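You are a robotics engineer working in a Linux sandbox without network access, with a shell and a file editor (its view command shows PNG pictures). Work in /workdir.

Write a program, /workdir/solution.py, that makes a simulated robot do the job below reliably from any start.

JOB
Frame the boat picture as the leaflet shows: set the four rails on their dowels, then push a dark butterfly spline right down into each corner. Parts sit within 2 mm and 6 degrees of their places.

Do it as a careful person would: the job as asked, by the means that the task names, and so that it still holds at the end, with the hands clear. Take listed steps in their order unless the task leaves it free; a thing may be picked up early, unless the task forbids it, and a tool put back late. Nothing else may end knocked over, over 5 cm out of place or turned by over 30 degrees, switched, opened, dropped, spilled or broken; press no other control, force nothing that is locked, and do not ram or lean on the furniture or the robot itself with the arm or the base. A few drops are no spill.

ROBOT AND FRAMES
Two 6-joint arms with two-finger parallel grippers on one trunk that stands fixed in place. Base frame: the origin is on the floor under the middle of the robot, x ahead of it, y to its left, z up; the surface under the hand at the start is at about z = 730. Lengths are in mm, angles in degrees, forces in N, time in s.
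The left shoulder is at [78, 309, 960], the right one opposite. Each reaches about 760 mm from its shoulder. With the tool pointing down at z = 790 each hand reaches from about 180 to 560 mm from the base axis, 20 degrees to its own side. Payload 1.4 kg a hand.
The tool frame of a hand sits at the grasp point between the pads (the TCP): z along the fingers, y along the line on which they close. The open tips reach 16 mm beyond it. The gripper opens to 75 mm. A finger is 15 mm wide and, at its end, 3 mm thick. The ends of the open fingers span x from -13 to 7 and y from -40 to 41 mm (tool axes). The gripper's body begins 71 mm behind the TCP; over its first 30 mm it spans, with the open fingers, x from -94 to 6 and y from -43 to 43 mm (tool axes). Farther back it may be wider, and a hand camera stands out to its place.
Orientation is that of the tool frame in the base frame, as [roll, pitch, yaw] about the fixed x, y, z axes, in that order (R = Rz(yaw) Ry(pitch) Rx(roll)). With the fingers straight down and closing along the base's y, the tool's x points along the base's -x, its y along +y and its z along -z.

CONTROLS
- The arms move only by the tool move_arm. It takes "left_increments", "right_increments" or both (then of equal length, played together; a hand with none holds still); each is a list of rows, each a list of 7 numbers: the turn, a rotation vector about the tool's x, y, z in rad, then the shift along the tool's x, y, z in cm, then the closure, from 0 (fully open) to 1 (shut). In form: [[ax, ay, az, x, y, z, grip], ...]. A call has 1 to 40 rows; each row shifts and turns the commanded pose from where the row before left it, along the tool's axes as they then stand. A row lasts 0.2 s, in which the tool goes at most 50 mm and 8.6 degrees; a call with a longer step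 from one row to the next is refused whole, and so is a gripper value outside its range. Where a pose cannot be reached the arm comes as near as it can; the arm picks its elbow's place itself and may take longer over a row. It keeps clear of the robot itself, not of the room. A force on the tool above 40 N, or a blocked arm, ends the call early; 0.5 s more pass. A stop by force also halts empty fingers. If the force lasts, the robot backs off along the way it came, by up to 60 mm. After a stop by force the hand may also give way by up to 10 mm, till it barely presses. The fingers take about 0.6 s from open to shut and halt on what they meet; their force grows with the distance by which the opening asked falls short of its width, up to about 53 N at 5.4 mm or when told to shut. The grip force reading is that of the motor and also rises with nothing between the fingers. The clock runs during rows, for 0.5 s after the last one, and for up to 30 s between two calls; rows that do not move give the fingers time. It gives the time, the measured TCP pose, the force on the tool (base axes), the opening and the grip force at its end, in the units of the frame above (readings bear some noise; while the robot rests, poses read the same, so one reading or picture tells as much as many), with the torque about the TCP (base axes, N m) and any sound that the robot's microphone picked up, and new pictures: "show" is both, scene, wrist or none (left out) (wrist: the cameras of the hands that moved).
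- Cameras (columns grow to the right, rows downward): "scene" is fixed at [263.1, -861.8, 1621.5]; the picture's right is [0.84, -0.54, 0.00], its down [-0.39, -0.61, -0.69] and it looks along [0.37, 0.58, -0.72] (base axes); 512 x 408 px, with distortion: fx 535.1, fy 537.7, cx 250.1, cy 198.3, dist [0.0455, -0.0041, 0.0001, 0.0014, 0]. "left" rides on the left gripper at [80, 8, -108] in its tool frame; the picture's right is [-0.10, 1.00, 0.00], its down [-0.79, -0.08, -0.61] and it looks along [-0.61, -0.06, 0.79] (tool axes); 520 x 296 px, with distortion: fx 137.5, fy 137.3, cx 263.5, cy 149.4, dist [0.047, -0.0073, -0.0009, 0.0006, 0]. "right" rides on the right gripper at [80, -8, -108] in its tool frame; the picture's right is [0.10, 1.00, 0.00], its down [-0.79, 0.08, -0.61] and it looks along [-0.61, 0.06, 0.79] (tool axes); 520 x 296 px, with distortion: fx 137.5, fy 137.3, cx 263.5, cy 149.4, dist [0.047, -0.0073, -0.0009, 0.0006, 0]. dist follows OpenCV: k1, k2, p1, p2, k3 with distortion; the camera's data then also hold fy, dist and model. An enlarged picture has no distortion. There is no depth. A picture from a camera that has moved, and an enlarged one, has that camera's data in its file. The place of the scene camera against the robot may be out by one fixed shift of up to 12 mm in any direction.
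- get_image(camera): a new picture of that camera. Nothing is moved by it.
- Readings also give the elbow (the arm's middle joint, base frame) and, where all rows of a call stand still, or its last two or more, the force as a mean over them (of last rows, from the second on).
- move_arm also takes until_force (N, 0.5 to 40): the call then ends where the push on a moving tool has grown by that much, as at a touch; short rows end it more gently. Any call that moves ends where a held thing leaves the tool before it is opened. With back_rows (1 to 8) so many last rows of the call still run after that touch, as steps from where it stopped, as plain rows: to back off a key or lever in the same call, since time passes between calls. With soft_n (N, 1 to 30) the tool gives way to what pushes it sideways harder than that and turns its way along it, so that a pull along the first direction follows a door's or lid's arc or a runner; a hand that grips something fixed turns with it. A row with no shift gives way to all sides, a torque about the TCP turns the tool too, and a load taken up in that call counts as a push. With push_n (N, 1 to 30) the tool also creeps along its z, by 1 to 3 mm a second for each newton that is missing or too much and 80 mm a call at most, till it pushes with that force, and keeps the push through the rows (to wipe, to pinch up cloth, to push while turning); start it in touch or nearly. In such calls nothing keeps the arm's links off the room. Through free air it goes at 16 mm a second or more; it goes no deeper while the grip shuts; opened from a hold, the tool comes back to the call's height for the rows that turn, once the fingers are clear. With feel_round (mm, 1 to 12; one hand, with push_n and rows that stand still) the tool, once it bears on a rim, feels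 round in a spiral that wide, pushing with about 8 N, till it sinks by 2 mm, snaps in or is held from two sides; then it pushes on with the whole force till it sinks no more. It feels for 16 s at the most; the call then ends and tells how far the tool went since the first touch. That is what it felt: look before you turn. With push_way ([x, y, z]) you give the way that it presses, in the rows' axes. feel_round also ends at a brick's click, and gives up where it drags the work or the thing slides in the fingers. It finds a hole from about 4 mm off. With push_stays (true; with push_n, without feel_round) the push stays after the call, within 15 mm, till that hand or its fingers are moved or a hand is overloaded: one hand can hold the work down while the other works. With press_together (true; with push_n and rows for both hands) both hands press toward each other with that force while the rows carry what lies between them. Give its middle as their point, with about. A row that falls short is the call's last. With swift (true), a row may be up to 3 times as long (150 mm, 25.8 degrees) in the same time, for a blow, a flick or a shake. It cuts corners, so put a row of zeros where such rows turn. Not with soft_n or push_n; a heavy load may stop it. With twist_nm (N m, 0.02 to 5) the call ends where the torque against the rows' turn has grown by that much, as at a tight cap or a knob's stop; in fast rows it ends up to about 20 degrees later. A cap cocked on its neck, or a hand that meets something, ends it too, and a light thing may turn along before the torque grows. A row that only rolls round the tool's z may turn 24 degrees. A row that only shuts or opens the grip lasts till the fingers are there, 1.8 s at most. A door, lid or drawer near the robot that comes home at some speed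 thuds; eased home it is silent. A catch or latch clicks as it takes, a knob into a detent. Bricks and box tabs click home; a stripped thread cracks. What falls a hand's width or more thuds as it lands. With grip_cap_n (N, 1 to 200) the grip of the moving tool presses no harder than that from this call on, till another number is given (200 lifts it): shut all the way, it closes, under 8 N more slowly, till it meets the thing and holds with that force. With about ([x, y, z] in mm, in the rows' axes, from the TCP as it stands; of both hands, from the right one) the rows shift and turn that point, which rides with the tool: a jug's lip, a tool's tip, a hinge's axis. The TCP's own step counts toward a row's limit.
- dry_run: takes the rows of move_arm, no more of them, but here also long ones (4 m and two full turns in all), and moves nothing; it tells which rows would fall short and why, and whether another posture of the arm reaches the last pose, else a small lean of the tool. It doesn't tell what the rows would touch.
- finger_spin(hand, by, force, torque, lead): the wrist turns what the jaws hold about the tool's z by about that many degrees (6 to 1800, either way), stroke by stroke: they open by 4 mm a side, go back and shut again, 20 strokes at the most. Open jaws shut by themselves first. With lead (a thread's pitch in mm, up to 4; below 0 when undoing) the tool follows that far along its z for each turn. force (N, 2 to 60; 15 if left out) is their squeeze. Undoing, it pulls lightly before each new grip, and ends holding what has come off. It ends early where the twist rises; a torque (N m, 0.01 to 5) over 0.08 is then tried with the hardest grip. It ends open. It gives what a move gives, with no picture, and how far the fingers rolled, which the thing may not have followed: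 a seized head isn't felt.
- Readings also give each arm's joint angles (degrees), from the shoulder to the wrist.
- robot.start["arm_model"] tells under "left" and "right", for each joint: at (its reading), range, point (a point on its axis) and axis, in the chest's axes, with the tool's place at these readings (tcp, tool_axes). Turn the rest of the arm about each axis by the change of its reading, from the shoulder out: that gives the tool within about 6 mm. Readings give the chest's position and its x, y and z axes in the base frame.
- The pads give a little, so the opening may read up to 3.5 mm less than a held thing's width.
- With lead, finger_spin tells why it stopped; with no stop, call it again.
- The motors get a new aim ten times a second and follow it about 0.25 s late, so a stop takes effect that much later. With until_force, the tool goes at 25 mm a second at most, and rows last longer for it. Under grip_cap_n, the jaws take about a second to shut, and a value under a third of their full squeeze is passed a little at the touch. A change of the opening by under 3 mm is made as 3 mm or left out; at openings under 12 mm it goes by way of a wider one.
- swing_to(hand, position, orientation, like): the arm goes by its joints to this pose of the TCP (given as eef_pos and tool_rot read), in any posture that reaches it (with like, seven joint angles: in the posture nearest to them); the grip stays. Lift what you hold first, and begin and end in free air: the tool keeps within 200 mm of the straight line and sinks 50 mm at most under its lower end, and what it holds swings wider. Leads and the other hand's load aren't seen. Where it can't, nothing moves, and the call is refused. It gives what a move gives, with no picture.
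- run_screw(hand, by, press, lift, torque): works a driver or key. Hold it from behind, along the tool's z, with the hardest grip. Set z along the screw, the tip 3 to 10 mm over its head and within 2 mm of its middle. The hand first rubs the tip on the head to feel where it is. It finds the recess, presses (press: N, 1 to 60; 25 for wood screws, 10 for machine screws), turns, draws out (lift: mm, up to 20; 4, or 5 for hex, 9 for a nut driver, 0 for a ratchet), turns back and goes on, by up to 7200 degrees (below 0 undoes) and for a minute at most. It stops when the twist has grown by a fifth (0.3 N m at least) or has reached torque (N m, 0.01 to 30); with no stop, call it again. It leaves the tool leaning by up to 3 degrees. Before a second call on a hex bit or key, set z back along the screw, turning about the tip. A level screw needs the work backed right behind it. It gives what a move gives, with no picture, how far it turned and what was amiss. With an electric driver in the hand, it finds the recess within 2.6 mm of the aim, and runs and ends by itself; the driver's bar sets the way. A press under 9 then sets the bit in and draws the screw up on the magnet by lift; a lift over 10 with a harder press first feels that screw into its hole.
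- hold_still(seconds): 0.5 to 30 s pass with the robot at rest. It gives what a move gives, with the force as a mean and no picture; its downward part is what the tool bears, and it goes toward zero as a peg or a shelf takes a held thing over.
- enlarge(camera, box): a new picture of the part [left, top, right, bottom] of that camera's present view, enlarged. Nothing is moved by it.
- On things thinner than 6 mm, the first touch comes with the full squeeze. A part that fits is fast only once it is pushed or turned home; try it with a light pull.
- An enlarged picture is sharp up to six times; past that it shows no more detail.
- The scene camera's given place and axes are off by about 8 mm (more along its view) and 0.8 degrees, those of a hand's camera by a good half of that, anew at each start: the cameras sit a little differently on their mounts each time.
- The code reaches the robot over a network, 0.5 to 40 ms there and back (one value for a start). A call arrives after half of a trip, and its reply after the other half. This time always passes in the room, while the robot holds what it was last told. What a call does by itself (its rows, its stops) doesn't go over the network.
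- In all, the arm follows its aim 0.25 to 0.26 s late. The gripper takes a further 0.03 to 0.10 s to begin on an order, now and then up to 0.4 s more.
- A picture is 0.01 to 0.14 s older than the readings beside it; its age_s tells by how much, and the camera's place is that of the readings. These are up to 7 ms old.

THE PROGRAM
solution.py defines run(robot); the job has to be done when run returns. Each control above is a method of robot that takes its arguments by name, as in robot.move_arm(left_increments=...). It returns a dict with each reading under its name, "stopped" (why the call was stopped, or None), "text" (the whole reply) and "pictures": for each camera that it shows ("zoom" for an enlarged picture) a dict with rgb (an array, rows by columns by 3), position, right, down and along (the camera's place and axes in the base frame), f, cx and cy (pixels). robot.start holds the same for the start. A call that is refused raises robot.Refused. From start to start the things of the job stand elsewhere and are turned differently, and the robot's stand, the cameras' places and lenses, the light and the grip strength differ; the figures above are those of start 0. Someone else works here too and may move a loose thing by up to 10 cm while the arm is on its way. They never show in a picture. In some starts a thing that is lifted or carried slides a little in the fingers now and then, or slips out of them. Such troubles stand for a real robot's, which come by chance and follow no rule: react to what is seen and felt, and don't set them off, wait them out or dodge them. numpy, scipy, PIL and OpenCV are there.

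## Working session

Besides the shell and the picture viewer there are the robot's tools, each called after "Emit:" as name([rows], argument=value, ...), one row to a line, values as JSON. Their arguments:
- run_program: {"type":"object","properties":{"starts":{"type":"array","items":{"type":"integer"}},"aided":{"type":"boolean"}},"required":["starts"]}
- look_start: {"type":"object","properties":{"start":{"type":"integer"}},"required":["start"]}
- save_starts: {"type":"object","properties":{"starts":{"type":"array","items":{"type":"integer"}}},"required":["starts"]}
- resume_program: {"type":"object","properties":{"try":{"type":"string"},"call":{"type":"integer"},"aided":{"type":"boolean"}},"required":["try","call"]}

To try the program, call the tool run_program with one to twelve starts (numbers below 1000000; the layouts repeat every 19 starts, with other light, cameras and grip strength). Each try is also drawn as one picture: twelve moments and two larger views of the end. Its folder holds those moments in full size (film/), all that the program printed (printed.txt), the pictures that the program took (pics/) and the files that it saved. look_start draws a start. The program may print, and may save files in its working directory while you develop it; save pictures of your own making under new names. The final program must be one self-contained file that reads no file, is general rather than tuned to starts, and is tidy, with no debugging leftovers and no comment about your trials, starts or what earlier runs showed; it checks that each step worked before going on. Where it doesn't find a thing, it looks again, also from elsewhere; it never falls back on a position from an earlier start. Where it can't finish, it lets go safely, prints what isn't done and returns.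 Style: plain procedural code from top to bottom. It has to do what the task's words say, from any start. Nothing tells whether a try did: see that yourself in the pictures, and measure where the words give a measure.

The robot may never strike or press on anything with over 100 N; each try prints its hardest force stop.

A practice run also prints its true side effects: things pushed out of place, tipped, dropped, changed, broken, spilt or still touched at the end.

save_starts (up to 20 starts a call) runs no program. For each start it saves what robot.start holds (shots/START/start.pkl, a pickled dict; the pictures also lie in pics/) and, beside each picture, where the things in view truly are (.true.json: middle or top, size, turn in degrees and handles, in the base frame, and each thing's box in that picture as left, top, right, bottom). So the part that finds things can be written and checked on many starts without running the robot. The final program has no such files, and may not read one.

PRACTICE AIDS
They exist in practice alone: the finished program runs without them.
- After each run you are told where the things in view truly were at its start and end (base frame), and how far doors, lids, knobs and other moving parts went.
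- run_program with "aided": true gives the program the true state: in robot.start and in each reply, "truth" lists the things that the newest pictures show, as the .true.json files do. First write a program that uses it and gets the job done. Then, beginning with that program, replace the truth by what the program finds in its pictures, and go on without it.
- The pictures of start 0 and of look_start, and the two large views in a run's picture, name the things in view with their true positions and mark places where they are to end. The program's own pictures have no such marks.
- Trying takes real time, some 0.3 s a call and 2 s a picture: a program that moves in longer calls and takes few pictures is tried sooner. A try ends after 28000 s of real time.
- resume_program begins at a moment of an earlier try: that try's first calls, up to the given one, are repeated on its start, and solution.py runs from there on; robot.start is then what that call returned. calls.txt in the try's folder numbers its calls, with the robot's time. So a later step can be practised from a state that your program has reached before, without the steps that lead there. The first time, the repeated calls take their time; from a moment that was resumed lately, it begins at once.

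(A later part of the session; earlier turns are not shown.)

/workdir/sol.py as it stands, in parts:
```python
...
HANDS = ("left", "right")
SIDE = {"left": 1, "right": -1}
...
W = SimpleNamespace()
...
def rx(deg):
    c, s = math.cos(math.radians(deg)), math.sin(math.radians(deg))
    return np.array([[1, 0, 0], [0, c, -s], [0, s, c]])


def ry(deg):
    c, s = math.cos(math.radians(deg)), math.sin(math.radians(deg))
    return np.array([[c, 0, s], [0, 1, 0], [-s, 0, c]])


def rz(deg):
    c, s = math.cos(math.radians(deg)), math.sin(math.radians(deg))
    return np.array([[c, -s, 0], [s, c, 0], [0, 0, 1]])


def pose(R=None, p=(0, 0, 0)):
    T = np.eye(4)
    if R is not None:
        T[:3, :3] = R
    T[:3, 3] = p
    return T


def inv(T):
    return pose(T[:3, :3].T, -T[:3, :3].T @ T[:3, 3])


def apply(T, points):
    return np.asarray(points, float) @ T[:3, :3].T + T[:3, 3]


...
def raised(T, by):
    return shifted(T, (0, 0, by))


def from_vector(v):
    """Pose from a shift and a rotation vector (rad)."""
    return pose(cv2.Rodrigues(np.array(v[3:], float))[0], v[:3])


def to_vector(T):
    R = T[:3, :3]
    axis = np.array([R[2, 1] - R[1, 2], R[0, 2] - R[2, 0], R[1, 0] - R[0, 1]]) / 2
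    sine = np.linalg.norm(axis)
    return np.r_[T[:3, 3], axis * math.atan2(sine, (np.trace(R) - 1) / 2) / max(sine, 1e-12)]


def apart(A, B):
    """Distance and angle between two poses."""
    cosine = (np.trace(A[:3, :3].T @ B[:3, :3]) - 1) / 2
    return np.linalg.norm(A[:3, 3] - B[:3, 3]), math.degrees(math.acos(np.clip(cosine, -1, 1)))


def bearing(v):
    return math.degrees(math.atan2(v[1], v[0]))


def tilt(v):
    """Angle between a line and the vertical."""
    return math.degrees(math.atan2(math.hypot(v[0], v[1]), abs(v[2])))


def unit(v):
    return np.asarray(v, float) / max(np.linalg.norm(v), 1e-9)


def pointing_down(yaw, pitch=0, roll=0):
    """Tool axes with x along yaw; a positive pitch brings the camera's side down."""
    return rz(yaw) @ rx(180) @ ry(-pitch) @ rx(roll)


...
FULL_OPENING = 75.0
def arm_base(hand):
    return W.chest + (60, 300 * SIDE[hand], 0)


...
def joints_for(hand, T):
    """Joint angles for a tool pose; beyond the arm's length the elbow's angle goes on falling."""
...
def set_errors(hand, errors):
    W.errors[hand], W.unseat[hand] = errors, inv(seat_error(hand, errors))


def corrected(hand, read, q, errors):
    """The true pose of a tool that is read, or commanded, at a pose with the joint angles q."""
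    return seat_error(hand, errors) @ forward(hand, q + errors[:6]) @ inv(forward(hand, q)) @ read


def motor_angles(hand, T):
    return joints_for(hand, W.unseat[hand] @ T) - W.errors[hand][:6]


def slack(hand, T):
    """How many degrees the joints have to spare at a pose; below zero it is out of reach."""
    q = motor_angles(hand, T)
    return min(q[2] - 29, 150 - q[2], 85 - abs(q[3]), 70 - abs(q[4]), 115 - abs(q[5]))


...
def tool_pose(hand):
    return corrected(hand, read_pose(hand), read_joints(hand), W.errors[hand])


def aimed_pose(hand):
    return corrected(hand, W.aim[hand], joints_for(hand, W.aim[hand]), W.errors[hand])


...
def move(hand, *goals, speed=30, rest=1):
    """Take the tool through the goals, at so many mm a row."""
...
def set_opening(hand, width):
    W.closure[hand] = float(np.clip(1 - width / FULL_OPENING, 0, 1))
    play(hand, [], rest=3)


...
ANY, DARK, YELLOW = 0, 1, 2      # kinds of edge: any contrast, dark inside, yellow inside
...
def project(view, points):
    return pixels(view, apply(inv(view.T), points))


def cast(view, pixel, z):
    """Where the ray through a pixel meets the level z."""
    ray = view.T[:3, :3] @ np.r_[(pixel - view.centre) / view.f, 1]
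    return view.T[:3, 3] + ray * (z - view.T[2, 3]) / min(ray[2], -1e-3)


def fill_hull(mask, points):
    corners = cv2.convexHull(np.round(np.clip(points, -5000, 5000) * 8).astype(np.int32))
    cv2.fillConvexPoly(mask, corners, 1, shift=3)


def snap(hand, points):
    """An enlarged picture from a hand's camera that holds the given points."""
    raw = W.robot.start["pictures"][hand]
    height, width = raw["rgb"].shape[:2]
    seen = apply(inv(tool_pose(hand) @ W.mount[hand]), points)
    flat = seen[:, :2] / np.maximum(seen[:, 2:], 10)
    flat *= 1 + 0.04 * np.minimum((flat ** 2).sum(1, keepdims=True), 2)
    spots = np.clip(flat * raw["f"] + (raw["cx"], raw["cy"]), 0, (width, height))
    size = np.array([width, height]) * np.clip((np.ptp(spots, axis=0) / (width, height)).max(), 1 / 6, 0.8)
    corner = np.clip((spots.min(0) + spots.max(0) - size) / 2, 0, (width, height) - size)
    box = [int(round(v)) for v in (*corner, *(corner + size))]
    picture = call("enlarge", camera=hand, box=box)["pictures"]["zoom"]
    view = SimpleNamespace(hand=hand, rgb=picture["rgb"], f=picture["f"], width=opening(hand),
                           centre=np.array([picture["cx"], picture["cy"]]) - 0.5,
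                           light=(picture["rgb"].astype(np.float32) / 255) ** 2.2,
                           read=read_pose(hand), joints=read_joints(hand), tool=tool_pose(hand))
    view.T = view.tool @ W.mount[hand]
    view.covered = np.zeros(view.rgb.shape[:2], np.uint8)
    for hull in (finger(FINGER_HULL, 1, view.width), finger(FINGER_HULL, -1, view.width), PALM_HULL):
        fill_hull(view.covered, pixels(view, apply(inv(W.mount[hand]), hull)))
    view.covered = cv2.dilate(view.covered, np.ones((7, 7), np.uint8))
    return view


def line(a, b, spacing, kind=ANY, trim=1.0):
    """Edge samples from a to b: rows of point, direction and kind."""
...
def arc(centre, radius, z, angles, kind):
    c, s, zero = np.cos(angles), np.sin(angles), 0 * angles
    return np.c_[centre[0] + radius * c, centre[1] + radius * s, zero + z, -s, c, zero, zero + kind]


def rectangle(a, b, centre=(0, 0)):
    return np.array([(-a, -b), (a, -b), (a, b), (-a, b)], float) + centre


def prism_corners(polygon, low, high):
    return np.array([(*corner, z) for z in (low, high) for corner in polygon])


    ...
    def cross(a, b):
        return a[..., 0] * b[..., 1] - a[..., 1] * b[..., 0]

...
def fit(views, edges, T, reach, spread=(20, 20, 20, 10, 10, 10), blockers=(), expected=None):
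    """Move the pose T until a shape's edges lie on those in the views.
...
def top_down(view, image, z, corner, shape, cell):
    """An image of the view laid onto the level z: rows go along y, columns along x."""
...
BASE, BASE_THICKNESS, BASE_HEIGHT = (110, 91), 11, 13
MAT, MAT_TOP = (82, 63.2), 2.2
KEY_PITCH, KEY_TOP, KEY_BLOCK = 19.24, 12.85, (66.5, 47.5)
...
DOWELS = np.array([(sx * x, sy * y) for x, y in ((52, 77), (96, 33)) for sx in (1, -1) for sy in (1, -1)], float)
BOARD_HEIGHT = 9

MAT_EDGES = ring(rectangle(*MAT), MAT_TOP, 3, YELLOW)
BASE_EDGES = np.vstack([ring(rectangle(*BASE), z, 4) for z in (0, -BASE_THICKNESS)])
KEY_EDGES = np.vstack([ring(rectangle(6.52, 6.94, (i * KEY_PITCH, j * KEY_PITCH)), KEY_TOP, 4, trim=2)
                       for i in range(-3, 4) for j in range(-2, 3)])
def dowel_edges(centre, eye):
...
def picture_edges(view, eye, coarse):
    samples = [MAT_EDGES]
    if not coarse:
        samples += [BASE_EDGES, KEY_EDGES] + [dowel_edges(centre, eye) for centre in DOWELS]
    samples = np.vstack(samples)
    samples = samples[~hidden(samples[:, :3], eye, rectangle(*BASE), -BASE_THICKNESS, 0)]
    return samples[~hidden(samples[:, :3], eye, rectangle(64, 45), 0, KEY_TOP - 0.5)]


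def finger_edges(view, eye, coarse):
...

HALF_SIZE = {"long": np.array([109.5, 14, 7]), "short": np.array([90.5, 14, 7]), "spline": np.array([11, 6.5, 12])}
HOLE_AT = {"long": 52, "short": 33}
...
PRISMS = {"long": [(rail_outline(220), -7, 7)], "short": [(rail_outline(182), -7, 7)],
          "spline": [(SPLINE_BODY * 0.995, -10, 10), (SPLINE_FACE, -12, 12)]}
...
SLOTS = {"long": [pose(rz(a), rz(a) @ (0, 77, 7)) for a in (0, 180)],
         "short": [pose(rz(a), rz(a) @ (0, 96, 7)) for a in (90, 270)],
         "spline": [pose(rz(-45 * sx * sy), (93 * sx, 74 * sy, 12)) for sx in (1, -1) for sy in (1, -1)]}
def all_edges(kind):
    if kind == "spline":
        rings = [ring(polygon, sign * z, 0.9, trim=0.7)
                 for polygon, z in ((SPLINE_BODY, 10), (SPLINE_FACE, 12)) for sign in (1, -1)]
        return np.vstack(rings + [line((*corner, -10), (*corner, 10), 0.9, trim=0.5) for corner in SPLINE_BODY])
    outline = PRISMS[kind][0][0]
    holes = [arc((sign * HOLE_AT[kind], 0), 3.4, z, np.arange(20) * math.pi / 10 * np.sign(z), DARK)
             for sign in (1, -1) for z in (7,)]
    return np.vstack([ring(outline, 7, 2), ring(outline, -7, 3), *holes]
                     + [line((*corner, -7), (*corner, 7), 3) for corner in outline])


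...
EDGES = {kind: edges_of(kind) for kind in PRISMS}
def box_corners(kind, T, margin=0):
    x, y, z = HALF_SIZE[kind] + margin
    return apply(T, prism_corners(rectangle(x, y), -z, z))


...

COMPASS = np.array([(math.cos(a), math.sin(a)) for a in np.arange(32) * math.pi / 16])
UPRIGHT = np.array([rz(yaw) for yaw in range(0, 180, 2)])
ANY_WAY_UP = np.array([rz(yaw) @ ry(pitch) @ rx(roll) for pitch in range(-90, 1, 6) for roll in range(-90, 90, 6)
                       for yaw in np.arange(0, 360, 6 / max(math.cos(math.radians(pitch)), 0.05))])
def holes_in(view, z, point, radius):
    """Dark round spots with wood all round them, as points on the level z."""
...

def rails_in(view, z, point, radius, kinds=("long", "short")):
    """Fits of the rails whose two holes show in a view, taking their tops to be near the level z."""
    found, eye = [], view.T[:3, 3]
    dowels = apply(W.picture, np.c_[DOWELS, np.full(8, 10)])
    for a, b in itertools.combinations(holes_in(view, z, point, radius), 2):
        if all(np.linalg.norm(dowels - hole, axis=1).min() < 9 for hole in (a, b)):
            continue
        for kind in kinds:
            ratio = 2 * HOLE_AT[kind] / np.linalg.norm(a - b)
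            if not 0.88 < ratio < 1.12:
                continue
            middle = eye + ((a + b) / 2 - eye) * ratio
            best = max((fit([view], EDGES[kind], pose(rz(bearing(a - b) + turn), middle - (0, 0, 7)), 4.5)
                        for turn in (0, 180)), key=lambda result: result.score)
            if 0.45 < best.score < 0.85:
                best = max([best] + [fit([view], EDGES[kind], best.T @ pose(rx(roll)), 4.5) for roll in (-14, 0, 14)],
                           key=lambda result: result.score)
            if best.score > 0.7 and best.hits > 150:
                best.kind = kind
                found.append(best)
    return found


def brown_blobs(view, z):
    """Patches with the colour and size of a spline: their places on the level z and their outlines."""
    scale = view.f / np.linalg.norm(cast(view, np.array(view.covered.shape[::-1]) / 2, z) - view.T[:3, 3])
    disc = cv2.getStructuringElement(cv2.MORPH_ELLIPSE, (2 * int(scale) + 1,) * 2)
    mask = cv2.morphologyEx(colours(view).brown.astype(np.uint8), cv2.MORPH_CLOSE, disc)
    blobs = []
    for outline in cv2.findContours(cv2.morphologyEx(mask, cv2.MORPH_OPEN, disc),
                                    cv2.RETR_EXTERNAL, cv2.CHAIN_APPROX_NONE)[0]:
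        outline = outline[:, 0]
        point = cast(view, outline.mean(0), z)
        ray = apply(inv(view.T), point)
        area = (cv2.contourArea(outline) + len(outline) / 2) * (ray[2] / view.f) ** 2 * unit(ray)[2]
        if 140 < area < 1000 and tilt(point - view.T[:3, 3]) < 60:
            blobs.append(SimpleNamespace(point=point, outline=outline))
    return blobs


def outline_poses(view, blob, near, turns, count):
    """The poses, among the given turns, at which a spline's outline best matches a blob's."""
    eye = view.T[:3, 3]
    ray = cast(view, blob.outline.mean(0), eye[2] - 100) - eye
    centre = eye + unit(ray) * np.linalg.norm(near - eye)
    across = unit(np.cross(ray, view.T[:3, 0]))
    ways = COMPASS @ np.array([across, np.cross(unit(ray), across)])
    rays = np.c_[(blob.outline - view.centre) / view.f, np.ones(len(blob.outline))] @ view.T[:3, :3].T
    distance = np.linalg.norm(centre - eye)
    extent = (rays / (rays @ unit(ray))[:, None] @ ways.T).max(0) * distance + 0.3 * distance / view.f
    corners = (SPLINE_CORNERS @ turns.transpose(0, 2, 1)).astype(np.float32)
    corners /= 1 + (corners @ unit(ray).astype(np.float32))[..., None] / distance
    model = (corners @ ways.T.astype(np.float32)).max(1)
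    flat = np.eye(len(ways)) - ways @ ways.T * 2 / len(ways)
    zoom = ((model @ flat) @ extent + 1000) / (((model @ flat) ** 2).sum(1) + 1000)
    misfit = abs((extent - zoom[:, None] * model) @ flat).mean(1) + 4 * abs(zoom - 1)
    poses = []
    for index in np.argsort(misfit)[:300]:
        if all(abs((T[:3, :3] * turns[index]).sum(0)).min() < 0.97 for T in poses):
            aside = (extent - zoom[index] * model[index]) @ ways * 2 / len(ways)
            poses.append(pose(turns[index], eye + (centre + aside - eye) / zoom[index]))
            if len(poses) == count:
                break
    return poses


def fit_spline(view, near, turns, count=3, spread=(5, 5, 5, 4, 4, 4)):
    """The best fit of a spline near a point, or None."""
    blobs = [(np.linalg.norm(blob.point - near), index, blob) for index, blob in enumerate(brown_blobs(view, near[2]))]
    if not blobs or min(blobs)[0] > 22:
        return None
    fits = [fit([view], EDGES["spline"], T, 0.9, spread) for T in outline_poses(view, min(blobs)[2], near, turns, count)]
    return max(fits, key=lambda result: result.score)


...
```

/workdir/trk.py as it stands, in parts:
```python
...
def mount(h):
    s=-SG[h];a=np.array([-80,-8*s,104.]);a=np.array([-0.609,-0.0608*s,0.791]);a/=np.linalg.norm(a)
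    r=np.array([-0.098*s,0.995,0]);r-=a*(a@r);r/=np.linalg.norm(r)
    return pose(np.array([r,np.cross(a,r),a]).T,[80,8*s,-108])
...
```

```bash
cd /workdir; python - <<'EOF'
import re
def sub(f,a,b):
    s=open(f).read(); assert a in s,(f,a); open(f,'w').write(s.replace(a,b))
sub('src/a_head.py','return rz(yaw) @ rx(180) @ ry(-pitch) @ rx(roll)','return rz(yaw) @ rx(180 + roll) @ ry(-pitch)')
sub('src/a_head.py','''def unit(v):''','''def flat(v):
    return np.array([v[0], v[1], 0.0])


def unit(v):''')
sub('src/c_cam.py','''    flat = seen[:, :2] / np.maximum(seen[:, 2:], 10)
    flat *= 1 + 0.04 * np.minimum((flat ** 2).sum(1, keepdims=True), 2)
    spots = np.clip(flat * raw''','''    slant = seen[:, :2] / np.maximum(seen[:, 2:], 10)
    slant *= 1 + 0.04 * np.minimum((slant ** 2).sum(1, keepdims=True), 2)
    spots = np.clip(slant * raw''')
sub('src/f_find.py','''    flat = np.eye(len(ways)) - ways @ ways.T * 2 / len(ways)
    zoom = ((model @ flat) @ extent + 1000) / (((model @ flat) ** 2).sum(1) + 1000)
    misfit = abs((extent - zoom[:, None] * model) @ flat).mean(1) + 4 * abs(zoom - 1)''','''    centring = np.eye(len(ways)) - ways @ ways.T * 2 / len(ways)
    zoom = ((model @ centring) @ extent + 1000) / (((model @ centring) ** 2).sum(1) + 1000)
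    misfit = abs((extent - zoom[:, None] * model) @ centring).mean(1) + 4 * abs(zoom - 1)''')
sub('src/d_shapes.py','''    samples = [MAT_EDGES]
    if not coarse:
        samples += [BASE_EDGES, KEY_EDGES] + [dowel_edges(centre, eye) for centre in DOWELS]
''','''    samples = [MAT_EDGES]
    if not coarse:
        samples += [BASE_EDGES, KEY_EDGES] + [dowel_edges(centre, eye) for centre in DOWELS]
    for kind, index in W.seated:
        slot, half = SLOTS[kind][index], HALF_SIZE[kind][0] - 30
        if coarse and kind in RAILS and apply(inv(slot), eye)[1] > -14:
            samples.append(line(*apply(slot, [(half, -14, 7), (-half, -14, 7)]), 3, YELLOW))
''')
sub('src/d_shapes.py','''HALF_SIZE = {''','''RAILS, KINDS = ("long", "short"), ("long", "short", "spline")
HALF_SIZE = {''')
sub('src/d_shapes.py','''    holes = [arc((sign * HOLE_AT[kind], 0), 3.4, z, np.arange(20) * math.pi / 10 * np.sign(z), DARK)
             for sign in (1, -1) for z in (7,)]''','''    holes = [arc((sign * HOLE_AT[kind], 0), 3.4, 7, np.arange(20) * math.pi / 10, DARK) for sign in (1, -1)]''')
sub('src/d_shapes.py','BOARD_HEIGHT = 9','BOARD_HALF, BOARD_HEIGHT = 123, 9')
EOF
cat > src/e_look.py <<'EOF'
# ---------------------------------------------------------------- looking and calibrating

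TABLE = 730.0            # the arms are calibrated against the table's top, which is given this height
STAND_FRONT = 175        # the hands stay ahead of the robot's own stand
FAR_LIMIT = 610          # and, when only looking, short of what stands at the back of the table
TRAVEL_HEIGHT = TABLE + 80
MAP_CORNER, MAP_CELL, MAP_SHAPE = np.array([120.0, -760]), 2.0, (760, 390)


def other(hand):
    return HANDS[hand == HANDS[0]]


def nearer_hand(point):
    return "left" if point[1] > 0 else "right"


def rest_pose(hand):
    return pose(pointing_down(180 + 25 * SIDE[hand]), (300, 470 * SIDE[hand], TABLE + 200))


def glide(hand, goal, speed):
    """Go to a pose by way of a height that clears everything on the table; a load is kept level."""
    start, goals = aimed_pose(hand), []
    if np.linalg.norm((goal - start)[:2, 3]) > 12 or apart(start, goal)[1] > 8:
        first, last = (raised(T, max(TRAVEL_HEIGHT - T[2, 3], 0)) for T in (start, goal))
        goals = [first, last]
        if W.held and W.held.kind in RAILS:
            swing = (motor_angles(hand, last) - motor_angles(hand, first)) @ (1, 0, 0, 0, 0, -1)
            swing += (bearing(last[:, 1]) - bearing(first[:, 1]) - swing + 180) % 360 - 180
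            count = int(abs(swing) / 30) + 1
            goals[1:1] = [pose(rz(s * swing) @ first[:3, :3], ((1 - s) * first + s * last)[:3, 3])
                          for s in np.arange(1, count) / count]
    return move(hand, *goals, goal, speed=speed, rest=2)


def stow(hand):
    if apart(aimed_pose(hand), rest_pose(hand))[0] > 30:
        glide(hand, rest_pose(hand), 40)


def travel(hand, goal):
    stow(other(hand))
    return glide(hand, goal, 25 if W.held else 35)


def viewpoints(hand, point, distance):
    """Reachable tool poses that show a point above the fingertips, the steepest views first."""
    outward = bearing(point - arm_base(hand))
    found = []
    for turn, pitch, roll in itertools.product(range(-90, 91, 30), range(-30, 41, 10), range(-30, 31, 10)):
        R = pointing_down(outward + 180 + turn, pitch, roll)
        ray = R @ unit((-0.33, 0, 1))
        T = pose(R, point - distance * ray - R @ W.mount[hand][:3, 3])
        if (T[2, 3] > TABLE + 70 and STAND_FRONT + 80 < T[0, 3] < FAR_LIMIT
                and T[1, 3] * SIDE[hand] > -170 and slack(hand, T) > 2):
            found.append((tilt(ray) + 0.08 * abs(turn) + 0.25 * abs(roll) + 0.1 * abs(pitch), T))
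    return [T for _, T in sorted(found, key=lambda entry: entry[0])]


def look_at(hand, point, distance, choice=0):
    """Bring the camera over a point, from farther off if need be. A later choice gives another angle."""
    for further in (0, 40, 90, 160, 250):
        options = viewpoints(hand, point, distance + further)
        if options:
            return travel(hand, options[11 * choice % min(len(options), 50)])
    return False


def square(point, radius):
    return np.array(point, float) + prism_corners(rectangle(radius, radius), 0, 0)


def tints(view):
    """How much redder than green, and greener than blue, each pixel is; shadows change neither."""
    rgb = cv2.GaussianBlur(view.rgb.astype(np.float32), (0, 0), 0.8) + 4
    return np.log(rgb[..., :2] / rgb[..., 1:]), rgb[..., 0]


def colours(view):
    """Masks of the colours that matter, judged against the table's wood."""
    tint, red = tints(view)
    warm, rich = np.moveaxis(tint - W.wood[view.hand], 2, 0)
    rust, free = warm - 0.6 * rich, view.covered == 0
    return SimpleNamespace(yellow=free & (rich > 0.55) & (warm < 0.2) & (red > 70),
                           green=free & (warm < -0.13) & (rust < -0.06) & (rich > -0.32) & (red < 200),
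                           brown=free & (rust > 0.075) & (warm > 0.02),
                           wood=free & (red > 70) & (rich > -0.11) & (rich < 0.5)
                           & (((warm > -0.08) & (rust < 0.075)) | (red > 240)))


def on_map(view, mask, z):
    return top_down(view, mask.astype(np.float32), z, MAP_CORNER, MAP_SHAPE, MAP_CELL)


def best_match(layer, stencil, radius, yaws, z):
    """The best match of a turned stencil to a layer of the map, and its pose."""
    around = np.dstack(np.meshgrid(*[np.arange(-radius, radius + 1, MAP_CELL)] * 2))
    best = (-1, None)
    for yaw in yaws:
        kernel = stencil(abs(around @ rz(yaw)[:2, :2])).astype(np.float32)
        _, match, _, at = cv2.minMaxLoc(cv2.filter2D(layer, -1, kernel, borderType=cv2.BORDER_CONSTANT))
        if match > best[0]:
            best = (match, pose(rz(yaw), (*(MAP_CORNER + np.array(at) * MAP_CELL), z)))
    return best


def spot_picture(view):
    """The picture's rough pose, from the ring of yellow mat round the keys."""
    def stencil(local):
        return (2.0 * (local < np.add(MAT, 1)).all(2) - (local < np.add(BASE, -8)).all(2)
                - 1.5 * (local < np.add(KEY_BLOCK, -4)).all(2))

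    z = TABLE + BASE_HEIGHT
    match, T = best_match(on_map(view, colours(view).yellow, z + MAT_TOP), stencil, 130, range(0, 180, 4), z)
    if match < 250:
        return None
    return T @ pose(rz(180)) if W.picture is not None and T[:3, 0] @ W.picture[:3, 0] < 0 else T


def fit_picture(views, T, reach, seated=()):
    """The picture's fit from a pose, behind the parts on it and the one in the hand; None if it is poor."""
    parts = [(kind, T @ SLOTS[kind][index]) for kind, index in [*W.seated, *seated]]
    if W.held:
        parts.append((W.held.kind, views[0].tool @ W.held.in_hand))
    result = fit(views, picture_edges, T, reach, (30, 30, 30, 8, 8, 15), blocking(parts))
    note("    picture", result.score, result.hits, to_vector(inv(T) @ result.T) * DEG)  #dev
    return result if result.score > 0.7 and result.hits > 150 else None


def blocking(parts):
    return [(T, prism) for kind, T in parts for prism in PRISMS[kind]]


def search_picture(view):
    guess = spot_picture(view)
    return None if guess is None else fit_picture([view], guess, 12)


def calibrate_camera(hand):
    """Find how the camera sits on the hand from where it sees the fingers."""
    for attempt in range(3):
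        travel(hand, pose(pointing_down(180, -25), (300 + 20 * attempt, (330 - 70 * attempt) * SIDE[hand], TABLE + 110)))
        views = []
        for width in (20, 48, FULL_OPENING):
            set_opening(hand, width)
            for depth in (-45, 0):
                corners = [(x, sign * (width / 2 + 12), z) for x, z in ((9, 22), (0, depth - 10)) for sign in (1, -1)]
                views.append(snap(hand, apply(tool_pose(hand), corners)))
        tint, red = (np.concatenate(layers) for layers in zip(*map(tints, views)))
        W.wood[hand] = np.median(tint[(red > 110) & (red < 245) & (tint.sum(2) > 0.2)], 0)
        for view in views:
            view.T, view.covered = W.mount[hand], 0 * view.covered
        result = fit(views, finger_edges, pose(), 12, (6, 6, 6, 0.6, 0.6, 0.6))
        note("fingers", hand, result.score)  #dev
        if result.score > 0.6:
            W.mount[hand] = inv(result.T) @ W.mount[hand]
            return True
    return False


def solve_errors():
    """Fit both arms' errors to the sightings of the picture, which stood still at each of its places.
    Gives how badly the sightings agree."""
    places = sorted({sighting.place for sighting in W.sightings})
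    last = [[s.T for s in W.sightings if s.place == place][-1] for place in places]
    x = np.r_[np.zeros(22), np.ravel([(*T[:2, 3], bearing(T[:, 0])) for T in last])]
    prior = np.r_[np.tile(1 / np.array([0.6, 0.8, 0.8, 2.5, 2.5, 3, 6, 6, 3, 0.5, 0.5]) ** 2, 2),
                  np.full(3 * len(places), 1e-9)]

    def miss(own, s):
        camera = corrected(s.view.hand, s.view.read, s.view.joints, own[:11]) @ W.mount[s.view.hand]
        picture = pose(rz(own[13]), (own[11], own[12], TABLE + BASE_HEIGHT))
        return to_vector(inv(s.T) @ s.view.T @ inv(camera) @ picture)

    for tolerance in (1e6, 1e4, 300, 40, 40):
        normal_matrix, pull, misfit = np.diag(prior), -prior * x, prior @ x ** 2
        for s in W.sightings:
            own = np.r_[11 * HANDS.index(s.view.hand) + np.arange(11), 22 + 3 * places.index(s.place) + np.arange(3)]
            e = miss(x[own], s)
            J = np.array([miss(x[own] + 1e-3 * step, s) - e for step in np.eye(14)]).T / 1e-3
            play_in_joints = J[:, :6] * (0.2, 0.1, 0.1, 0.1, 0.15, 0.15)
            weight = np.linalg.inv(np.linalg.inv(s.certainty) + play_in_joints @ play_in_joints.T
                                   + np.diag([0.4] * 3 + [0.0015] * 3) ** 2)
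            misfit += e @ weight @ e
            weight /= 1 + e @ weight @ e / tolerance
            normal_matrix[np.ix_(own, own)] += J.T @ weight @ J
            pull[own] -= J.T @ weight @ e
        x = x + np.linalg.solve(normal_matrix, pull)
    set_errors("left", x[:11])
    set_errors("right", x[11:22])
    W.picture = pose(rz(x[-1]), (x[-3], x[-2], TABLE + BASE_HEIGHT))
    return misfit


def sight_picture(view):
    """Find the picture in a view and improve the calibration by it. A sighting that disagrees
    with the earlier ones means that the picture has been moved."""
    result = search_picture(view)
    if result is None:
        return False
    W.sightings.append(SimpleNamespace(view=view, T=result.T, certainty=result.certainty, place=W.place))
    misfit = solve_errors()
    note("  sighting", view.hand, misfit - W.misfit, W.picture[:2, 3], bearing(W.picture[:, 0]))  #dev
    if misfit > W.misfit + 45:
        W.sightings[-1].place = W.place = W.place + 1
        misfit = solve_errors()
    W.misfit = misfit
    return True


def find_picture(hand):
    """Look for the picture where it was, then all over the middle of the table."""
    points = [] if W.picture is None else [(W.picture[:3, 3], 260, 150), (W.picture[:3, 3], 360, 260)]
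    points += [(np.array([x, y * SIDE[hand], TABLE]), 380, 260)
               for x, y in ((580, 40), (430, 0), (700, 0), (560, 220), (560, -120))]
    return any(look_at(hand, point, distance) and sight_picture(snap(hand, square(point, radius)))
               for point, distance, radius in points)


def calibrate_arm(hand, count):
    """Look at the picture with the wrist in postures as different as it can take."""
    options = [T for distance in (230, 280, 350) for T in viewpoints(hand, W.picture[:3, 3], distance)[:70]]
    if not options:
        return
    postures = np.array([joints_for(hand, T) for T in options]) * (1, 1, 1, 1, 1, 0.7)
    chosen = [0]
    while len(chosen) < count:
        chosen.append(np.linalg.norm(postures[:, None] - postures[chosen], axis=2).min(1).argmax())
    for index in sorted(chosen, key=lambda index: postures[index, 5]):
        travel(hand, options[index])
        if not sight_picture(snap(hand, square(W.picture[:3, 3], 150))):
            sight_picture(snap(hand, square(W.picture[:3, 3], 260)))


EOF
python - <<'EOF'
s=open('/workdir/src/f_find.py').read()
i=s.index('def rails_in'); j=s.index('def brown_blobs')
s=s[:i]+'''def rails_in(view, point, radius):
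    """Fits of the rails whose two holes show in a view, the best first."""
    found, eye = [], view.T[:3, 3]
    dowels = apply(W.picture, np.c_[DOWELS, np.full(8, 10)])
    for a, b in itertools.combinations(holes_in(view, TABLE + 20, point, radius), 2):
        if all(np.linalg.norm(dowels - hole, axis=1).min() < 7 for hole in (a, b)):
            continue
        for kind in RAILS:
            ratio = 2 * HOLE_AT[kind] / np.linalg.norm(a - b)
            middle = eye + ((a + b) / 2 - eye) * ratio - (0, 0, 7)
            if not TABLE - 12 < middle[2] < TABLE + 50:
                continue
            best = max((fit([view], EDGES[kind], pose(rz(bearing(a - b) + turn), middle), 4.5)
                        for turn in (0, 180)), key=lambda result: result.score)
            if 0.45 < best.score < 0.85:
                best = max([best] + [fit([view], EDGES[kind], best.T @ pose(rx(roll)), 4.5) for roll in (-14, 0, 14)],
                           key=lambda result: result.score)
            holes = project(view, apply(best.T, [(sign * HOLE_AT[kind], 0, 7) for sign in (1, -1)]))
            off = np.linalg.norm(holes[:, None] - project(view, np.array([a, b])), axis=2).min(1).max()
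            if (best.score > 0.7 and best.hits > 150 and rests(kind, best.T)
                    and off < 2.5 * view.f / np.linalg.norm(middle - eye)):
                found.append(SimpleNamespace(kind=kind, T=best.T, score=best.score, tries=0))
    return sorted(found, key=lambda part: -part.score)


def rests(kind, T):
    """Whether a part could be lying at a pose, on the table or on something flat."""
    return TABLE - 9 < box_corners(kind, T)[:, 2].min() < TABLE + 36 and (kind == "spline" or tilt(T[:3, 2]) < 35)


'''+s[j:]
s=s.rstrip('\n')+'''


def straightened(kind, T):
    """A loose part's pose without the small tilts that come from the fit alone."""
    if kind in RAILS:
        level = unit(np.cross((0, 0, 1), T[:3, 0]))
        if abs(T[2, 1]) > 0.13:
            return T
        return pose(np.array([T[:3, 0], level, np.cross(T[:3, 0], level)]).T, T[:3, 3])
    up = T[:3, abs(T[2, :3]).argmax()]
    if tilt(up) > 8:
        return T
    return pose(from_vector([0, 0, 0, *np.cross(up * np.sign(up[2]), (0, 0, 1))])[:3, :3] @ T[:3, :3], T[:3, 3])


def seated_parts():
    return [(kind, W.picture @ SLOTS[kind][index]) for kind, index in W.seated]


def overlap(part, kind, T):
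    """Whether a part that was found is the one at a pose."""
    centre = abs(apply(inv(T), part.T[:3, 3]))
    if kind == "spline" or part.kind == "spline":
        return kind == part.kind and np.linalg.norm(flat((part.T - T)[:3, 3])) < 14
    return centre[0] < 110 and centre[1] < 14 and abs(T[:3, 0] @ part.T[:3, 0]) > 0.9


def take_stock(view, point, radius, on_keys=False):
    """Enter what a wide view shows: bare wood, boards and loose parts.
    Red keys look like splines from afar, so patches on the keys count only if asked for."""
    if W.held:
        fill_hull(view.covered, project(view, box_corners(W.held.kind, view.tool @ W.held.in_hand, 4)))
    masks, eye = colours(view), view.T[:3, 3]
    rows, columns = np.ogrid[:MAP_SHAPE[0], :MAP_SHAPE[1]]
    steep = np.hypot(MAP_CORNER[0] + MAP_CELL * columns - eye[0],
                     MAP_CORNER[1] + MAP_CELL * rows - eye[1]) < 1.3 * (eye[2] - TABLE)
    W.surface[steep & (on_map(view, masks.wood, TABLE) > 0.6)] = WOOD
    W.surface[steep & (on_map(view, masks.green, TABLE + BOARD_HEIGHT) > 0.6)] = GREEN
    found = rails_in(view, point, radius)
    for blob in brown_blobs(view, TABLE + 17):
        local = abs(apply(inv(W.picture), cast(view, blob.outline.mean(0), TABLE + BASE_HEIGHT + KEY_TOP)))
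        if (blob.point[0] > STAND_FRONT + 30 and beyond_base(nearer_hand(blob.point), blob.point) < 610
                and (on_keys or (local[:2] > np.add(KEY_BLOCK, 4)).any()) and abs(blob.point[1]) < 560
                and all(np.linalg.norm(blob.point - mistake) > 15 for mistake in W.mistakes)):
            found.append(SimpleNamespace(kind="spline", T=pose(None, blob.point), score=0, tries=0))
    for part in found:
        same = [known for known in W.parts if overlap(part, known.kind, known.T)]
        if (not any(overlap(part, *seated) for seated in seated_parts())
                and all(part.score > known.score for known in same)):
            W.parts = [known for known in W.parts if not overlap(part, known.kind, known.T)] + [part]


def beyond_base(hand, point):
    return np.linalg.norm(flat(point - arm_base(hand)))


def find_boards():
    """The two green boards, from the map of surfaces."""
    def stencil(local):
        return 2.0 * (local < BOARD_HALF).all(2) - (local < BOARD_HALF + 16).all(2)

    left = (MAP_CORNER[1] + MAP_CELL * np.arange(MAP_SHAPE[0]))[:, None] > 0
    matches = [best_match(W.surface * half, stencil, 200, range(0, 90, 3), TABLE + BOARD_HEIGHT / 2)
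               for half in (left, ~left)]
    W.boards = [T for match, T in matches if match > 3000]


def look_around(hand, point, choice=0, on_keys=False):
    point = np.array([point[0], point[1], TABLE])
    if look_at(hand, point, 340, choice):
        take_stock(snap(hand, square(point, 190)), point, 260, on_keys)


def loose(kind):
    return [part for part in W.parts if part.kind == kind]


def open_slots(kind):
    return [index for index in range(len(SLOTS[kind])) if (kind, index) not in W.seated]


def lacking():
    return [kind for kind in KINDS if len(loose(kind)) < len(open_slots(kind))]


def survey():
    """Look over the whole table; each survey does so from other angles."""
    choice, W.surveys = W.surveys, W.surveys + 1
    W.mistakes = W.mistakes if choice % 3 else []
    for hand in sorted(HANDS, key=lambda hand: apart(aimed_pose(hand), rest_pose(hand))[0], reverse=True):
        for x, y in ((330, 110), (480, 140), (640, 170), (650, 300), (640, 430), (480, 400), (330, 380)):
            look_around(hand, (x, y * SIDE[hand]), choice)
    find_boards()
    for board in W.boards:
        if lacking():
            look_around(nearer_hand(board[:3, 3]), board[:2, 3] + (60, 0), choice)
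    if choice and lacking():
        look_around(nearer_hand(W.picture[:3, 3]), W.picture[:3, 3], choice, on_keys=choice > 1)
    note("survey", [(p.kind, *p.T[:3, 3].round(), round(p.score, 2)) for p in W.parts], [b[:2, 3] for b in W.boards])  #dev


def close_views(hand, kind, T, margin=12):
    """Sharp pictures of a spline, or of each half of a rail."""
    if kind == "spline":
        return [snap(hand, box_corners(kind, T, margin))]
    half = HALF_SIZE[kind][0] / 2
    return [snap(hand, apply(T, prism_corners(rectangle(half - 12, 14 + margin, (sign * half, 0)), -7, 7)))
            for sign in (1, -1)]


def refit(hand, part, anew=False):
    """Measure a loose part from where the hand is."""
    views = close_views(hand, part.kind, part.T)
    others = blocking([(known.kind, known.T) for known in W.parts if known is not part and known.score]
                      + seated_parts())
    results = [fit(views, EDGES[part.kind], part.T, reach, blockers=others)
               for reach in ((2, 5) if part.kind in RAILS else (1.2, 3))] if part.score else []
    if part.kind == "spline" and not any(result.score > 0.85 for result in results):
        turns = [(UPRIGHT, 2), (ANY_WAY_UP, 8)] if anew else [(part.T[None, :3, :3], 1)]
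        results += [result for options in turns for result in spline_fits(views[0], part.T[:3, 3], *options, others)]
    results = [result for result in results if rests(part.kind, result.T)]
    best = max(results, key=lambda result: result.score, default=None)
    note("  refit", part.kind, best and (best.score, best.hits, best.T[:3, 3], to_vector(inv(part.T) @ best.T) * DEG))  #dev
    if best is None or best.score < 0.72 or best.hits < 70:
        return False
    part.T, part.score = straightened(part.kind, best.T), best.score
    return True


def forget(part):
    W.parts = [known for known in W.parts if known is not part]


def examine(part):
    """Take a close look at a part. If it isn't there, look round for it."""
    point = part.T[:3, 3]
    hand = nearer_hand(point)
    for choice in (0, 1):
        if look_at(hand, point, 230 if part.kind in RAILS else 190, choice) and refit(hand, part, anew=True):
            return True
    forget(part)
    W.mistakes.append(point)
    look_around(hand, point)
    find_boards()
    return False


'''
i=s.index('def fit_spline'); j=s.index('def straightened')
s=s[:i]+'''def spline_fits(view, near, turns, count, blockers=()):
    """Fits of a spline to the brown patch nearest to a point."""
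    blob = min(brown_blobs(view, near[2]), key=lambda blob: np.linalg.norm(blob.point - near), default=None)
    if blob is None or np.linalg.norm(blob.point - near) > 22:
        return []
    return [fit([view], EDGES["spline"], T, 0.9, (5, 5, 5, 4, 4, 4), blockers)
            for T in outline_poses(view, blob, near, turns, count)]


'''+s[j:]
s=s.replace('COMPASS = np','WOOD, GREEN = -1, 1      # what the map of surfaces holds\nCOMPASS = np',1)
open('/workdir/src/f_find.py','w').write(s)
EOF
cat > mk.sh <<'EOF'
cat src/*.py | grep -v '#dev$' > sol.py
cat src/*.py dev_tail.py > solution.py
EOF
cat > dev_tail.py <<'EOF'


# ---- development wrapper
import pickle, traceback, time as _time
np.set_printoptions(precision=1, suppress=True, linewidth=200, legacy='1.25')
DEG = np.array([1, 1, 1, 57.3, 57.3, 57.3])
NOTES = []
def _r(a):
    if isinstance(a, (float, np.floating)): return round(float(a), 2)
    if isinstance(a, (list, tuple)): return [_r(b) for b in a]
    if isinstance(a, np.ndarray): return _r(a.round(1).tolist())
    return a
def note(*a):
    NOTES.append(f"{len(getattr(W.robot, 'log', [])) - 1 if not hasattr(W.robot, 'i') else W.robot.i} " + " ".join(str(_r(b)) for b in a))
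    if ECHO: print(NOTES[-1])
ECHO = False
_run = run
class _Spy:
    def __init__(s, r):
        s.r = r; s.start = r.start; s.Refused = r.Refused; s.log = [('start', {}, r.start)]
    def __getattr__(s, n):
        if n == 'i': raise AttributeError
        def f(**k):
            a = getattr(s.r, n)(**k); s.log.append((n, k, a))
            if a.get('stopped'): note('STOPPED', a['stopped'])
            return a
        return f
def run(robot):
    spy = _Spy(robot); t = _time.process_time(); NOTES.clear()
    try:
        _run(spy)
    except Exception:
        print(traceback.format_exc()[-600:])
    finally:
        pickle.dump(spy.log, open('log.pkl', 'wb'))
        open('notes.txt', 'w').write("\n".join(NOTES) + "\n")
        print('calls', len(spy.log), 'cpu', round(_time.process_time() - t), 't', W.now['t'])
EOF
du -sh runs; df -h . | tail -1
```

```text
992M	runs
/dev/vda        252G  2.5G   79G   4% /
```

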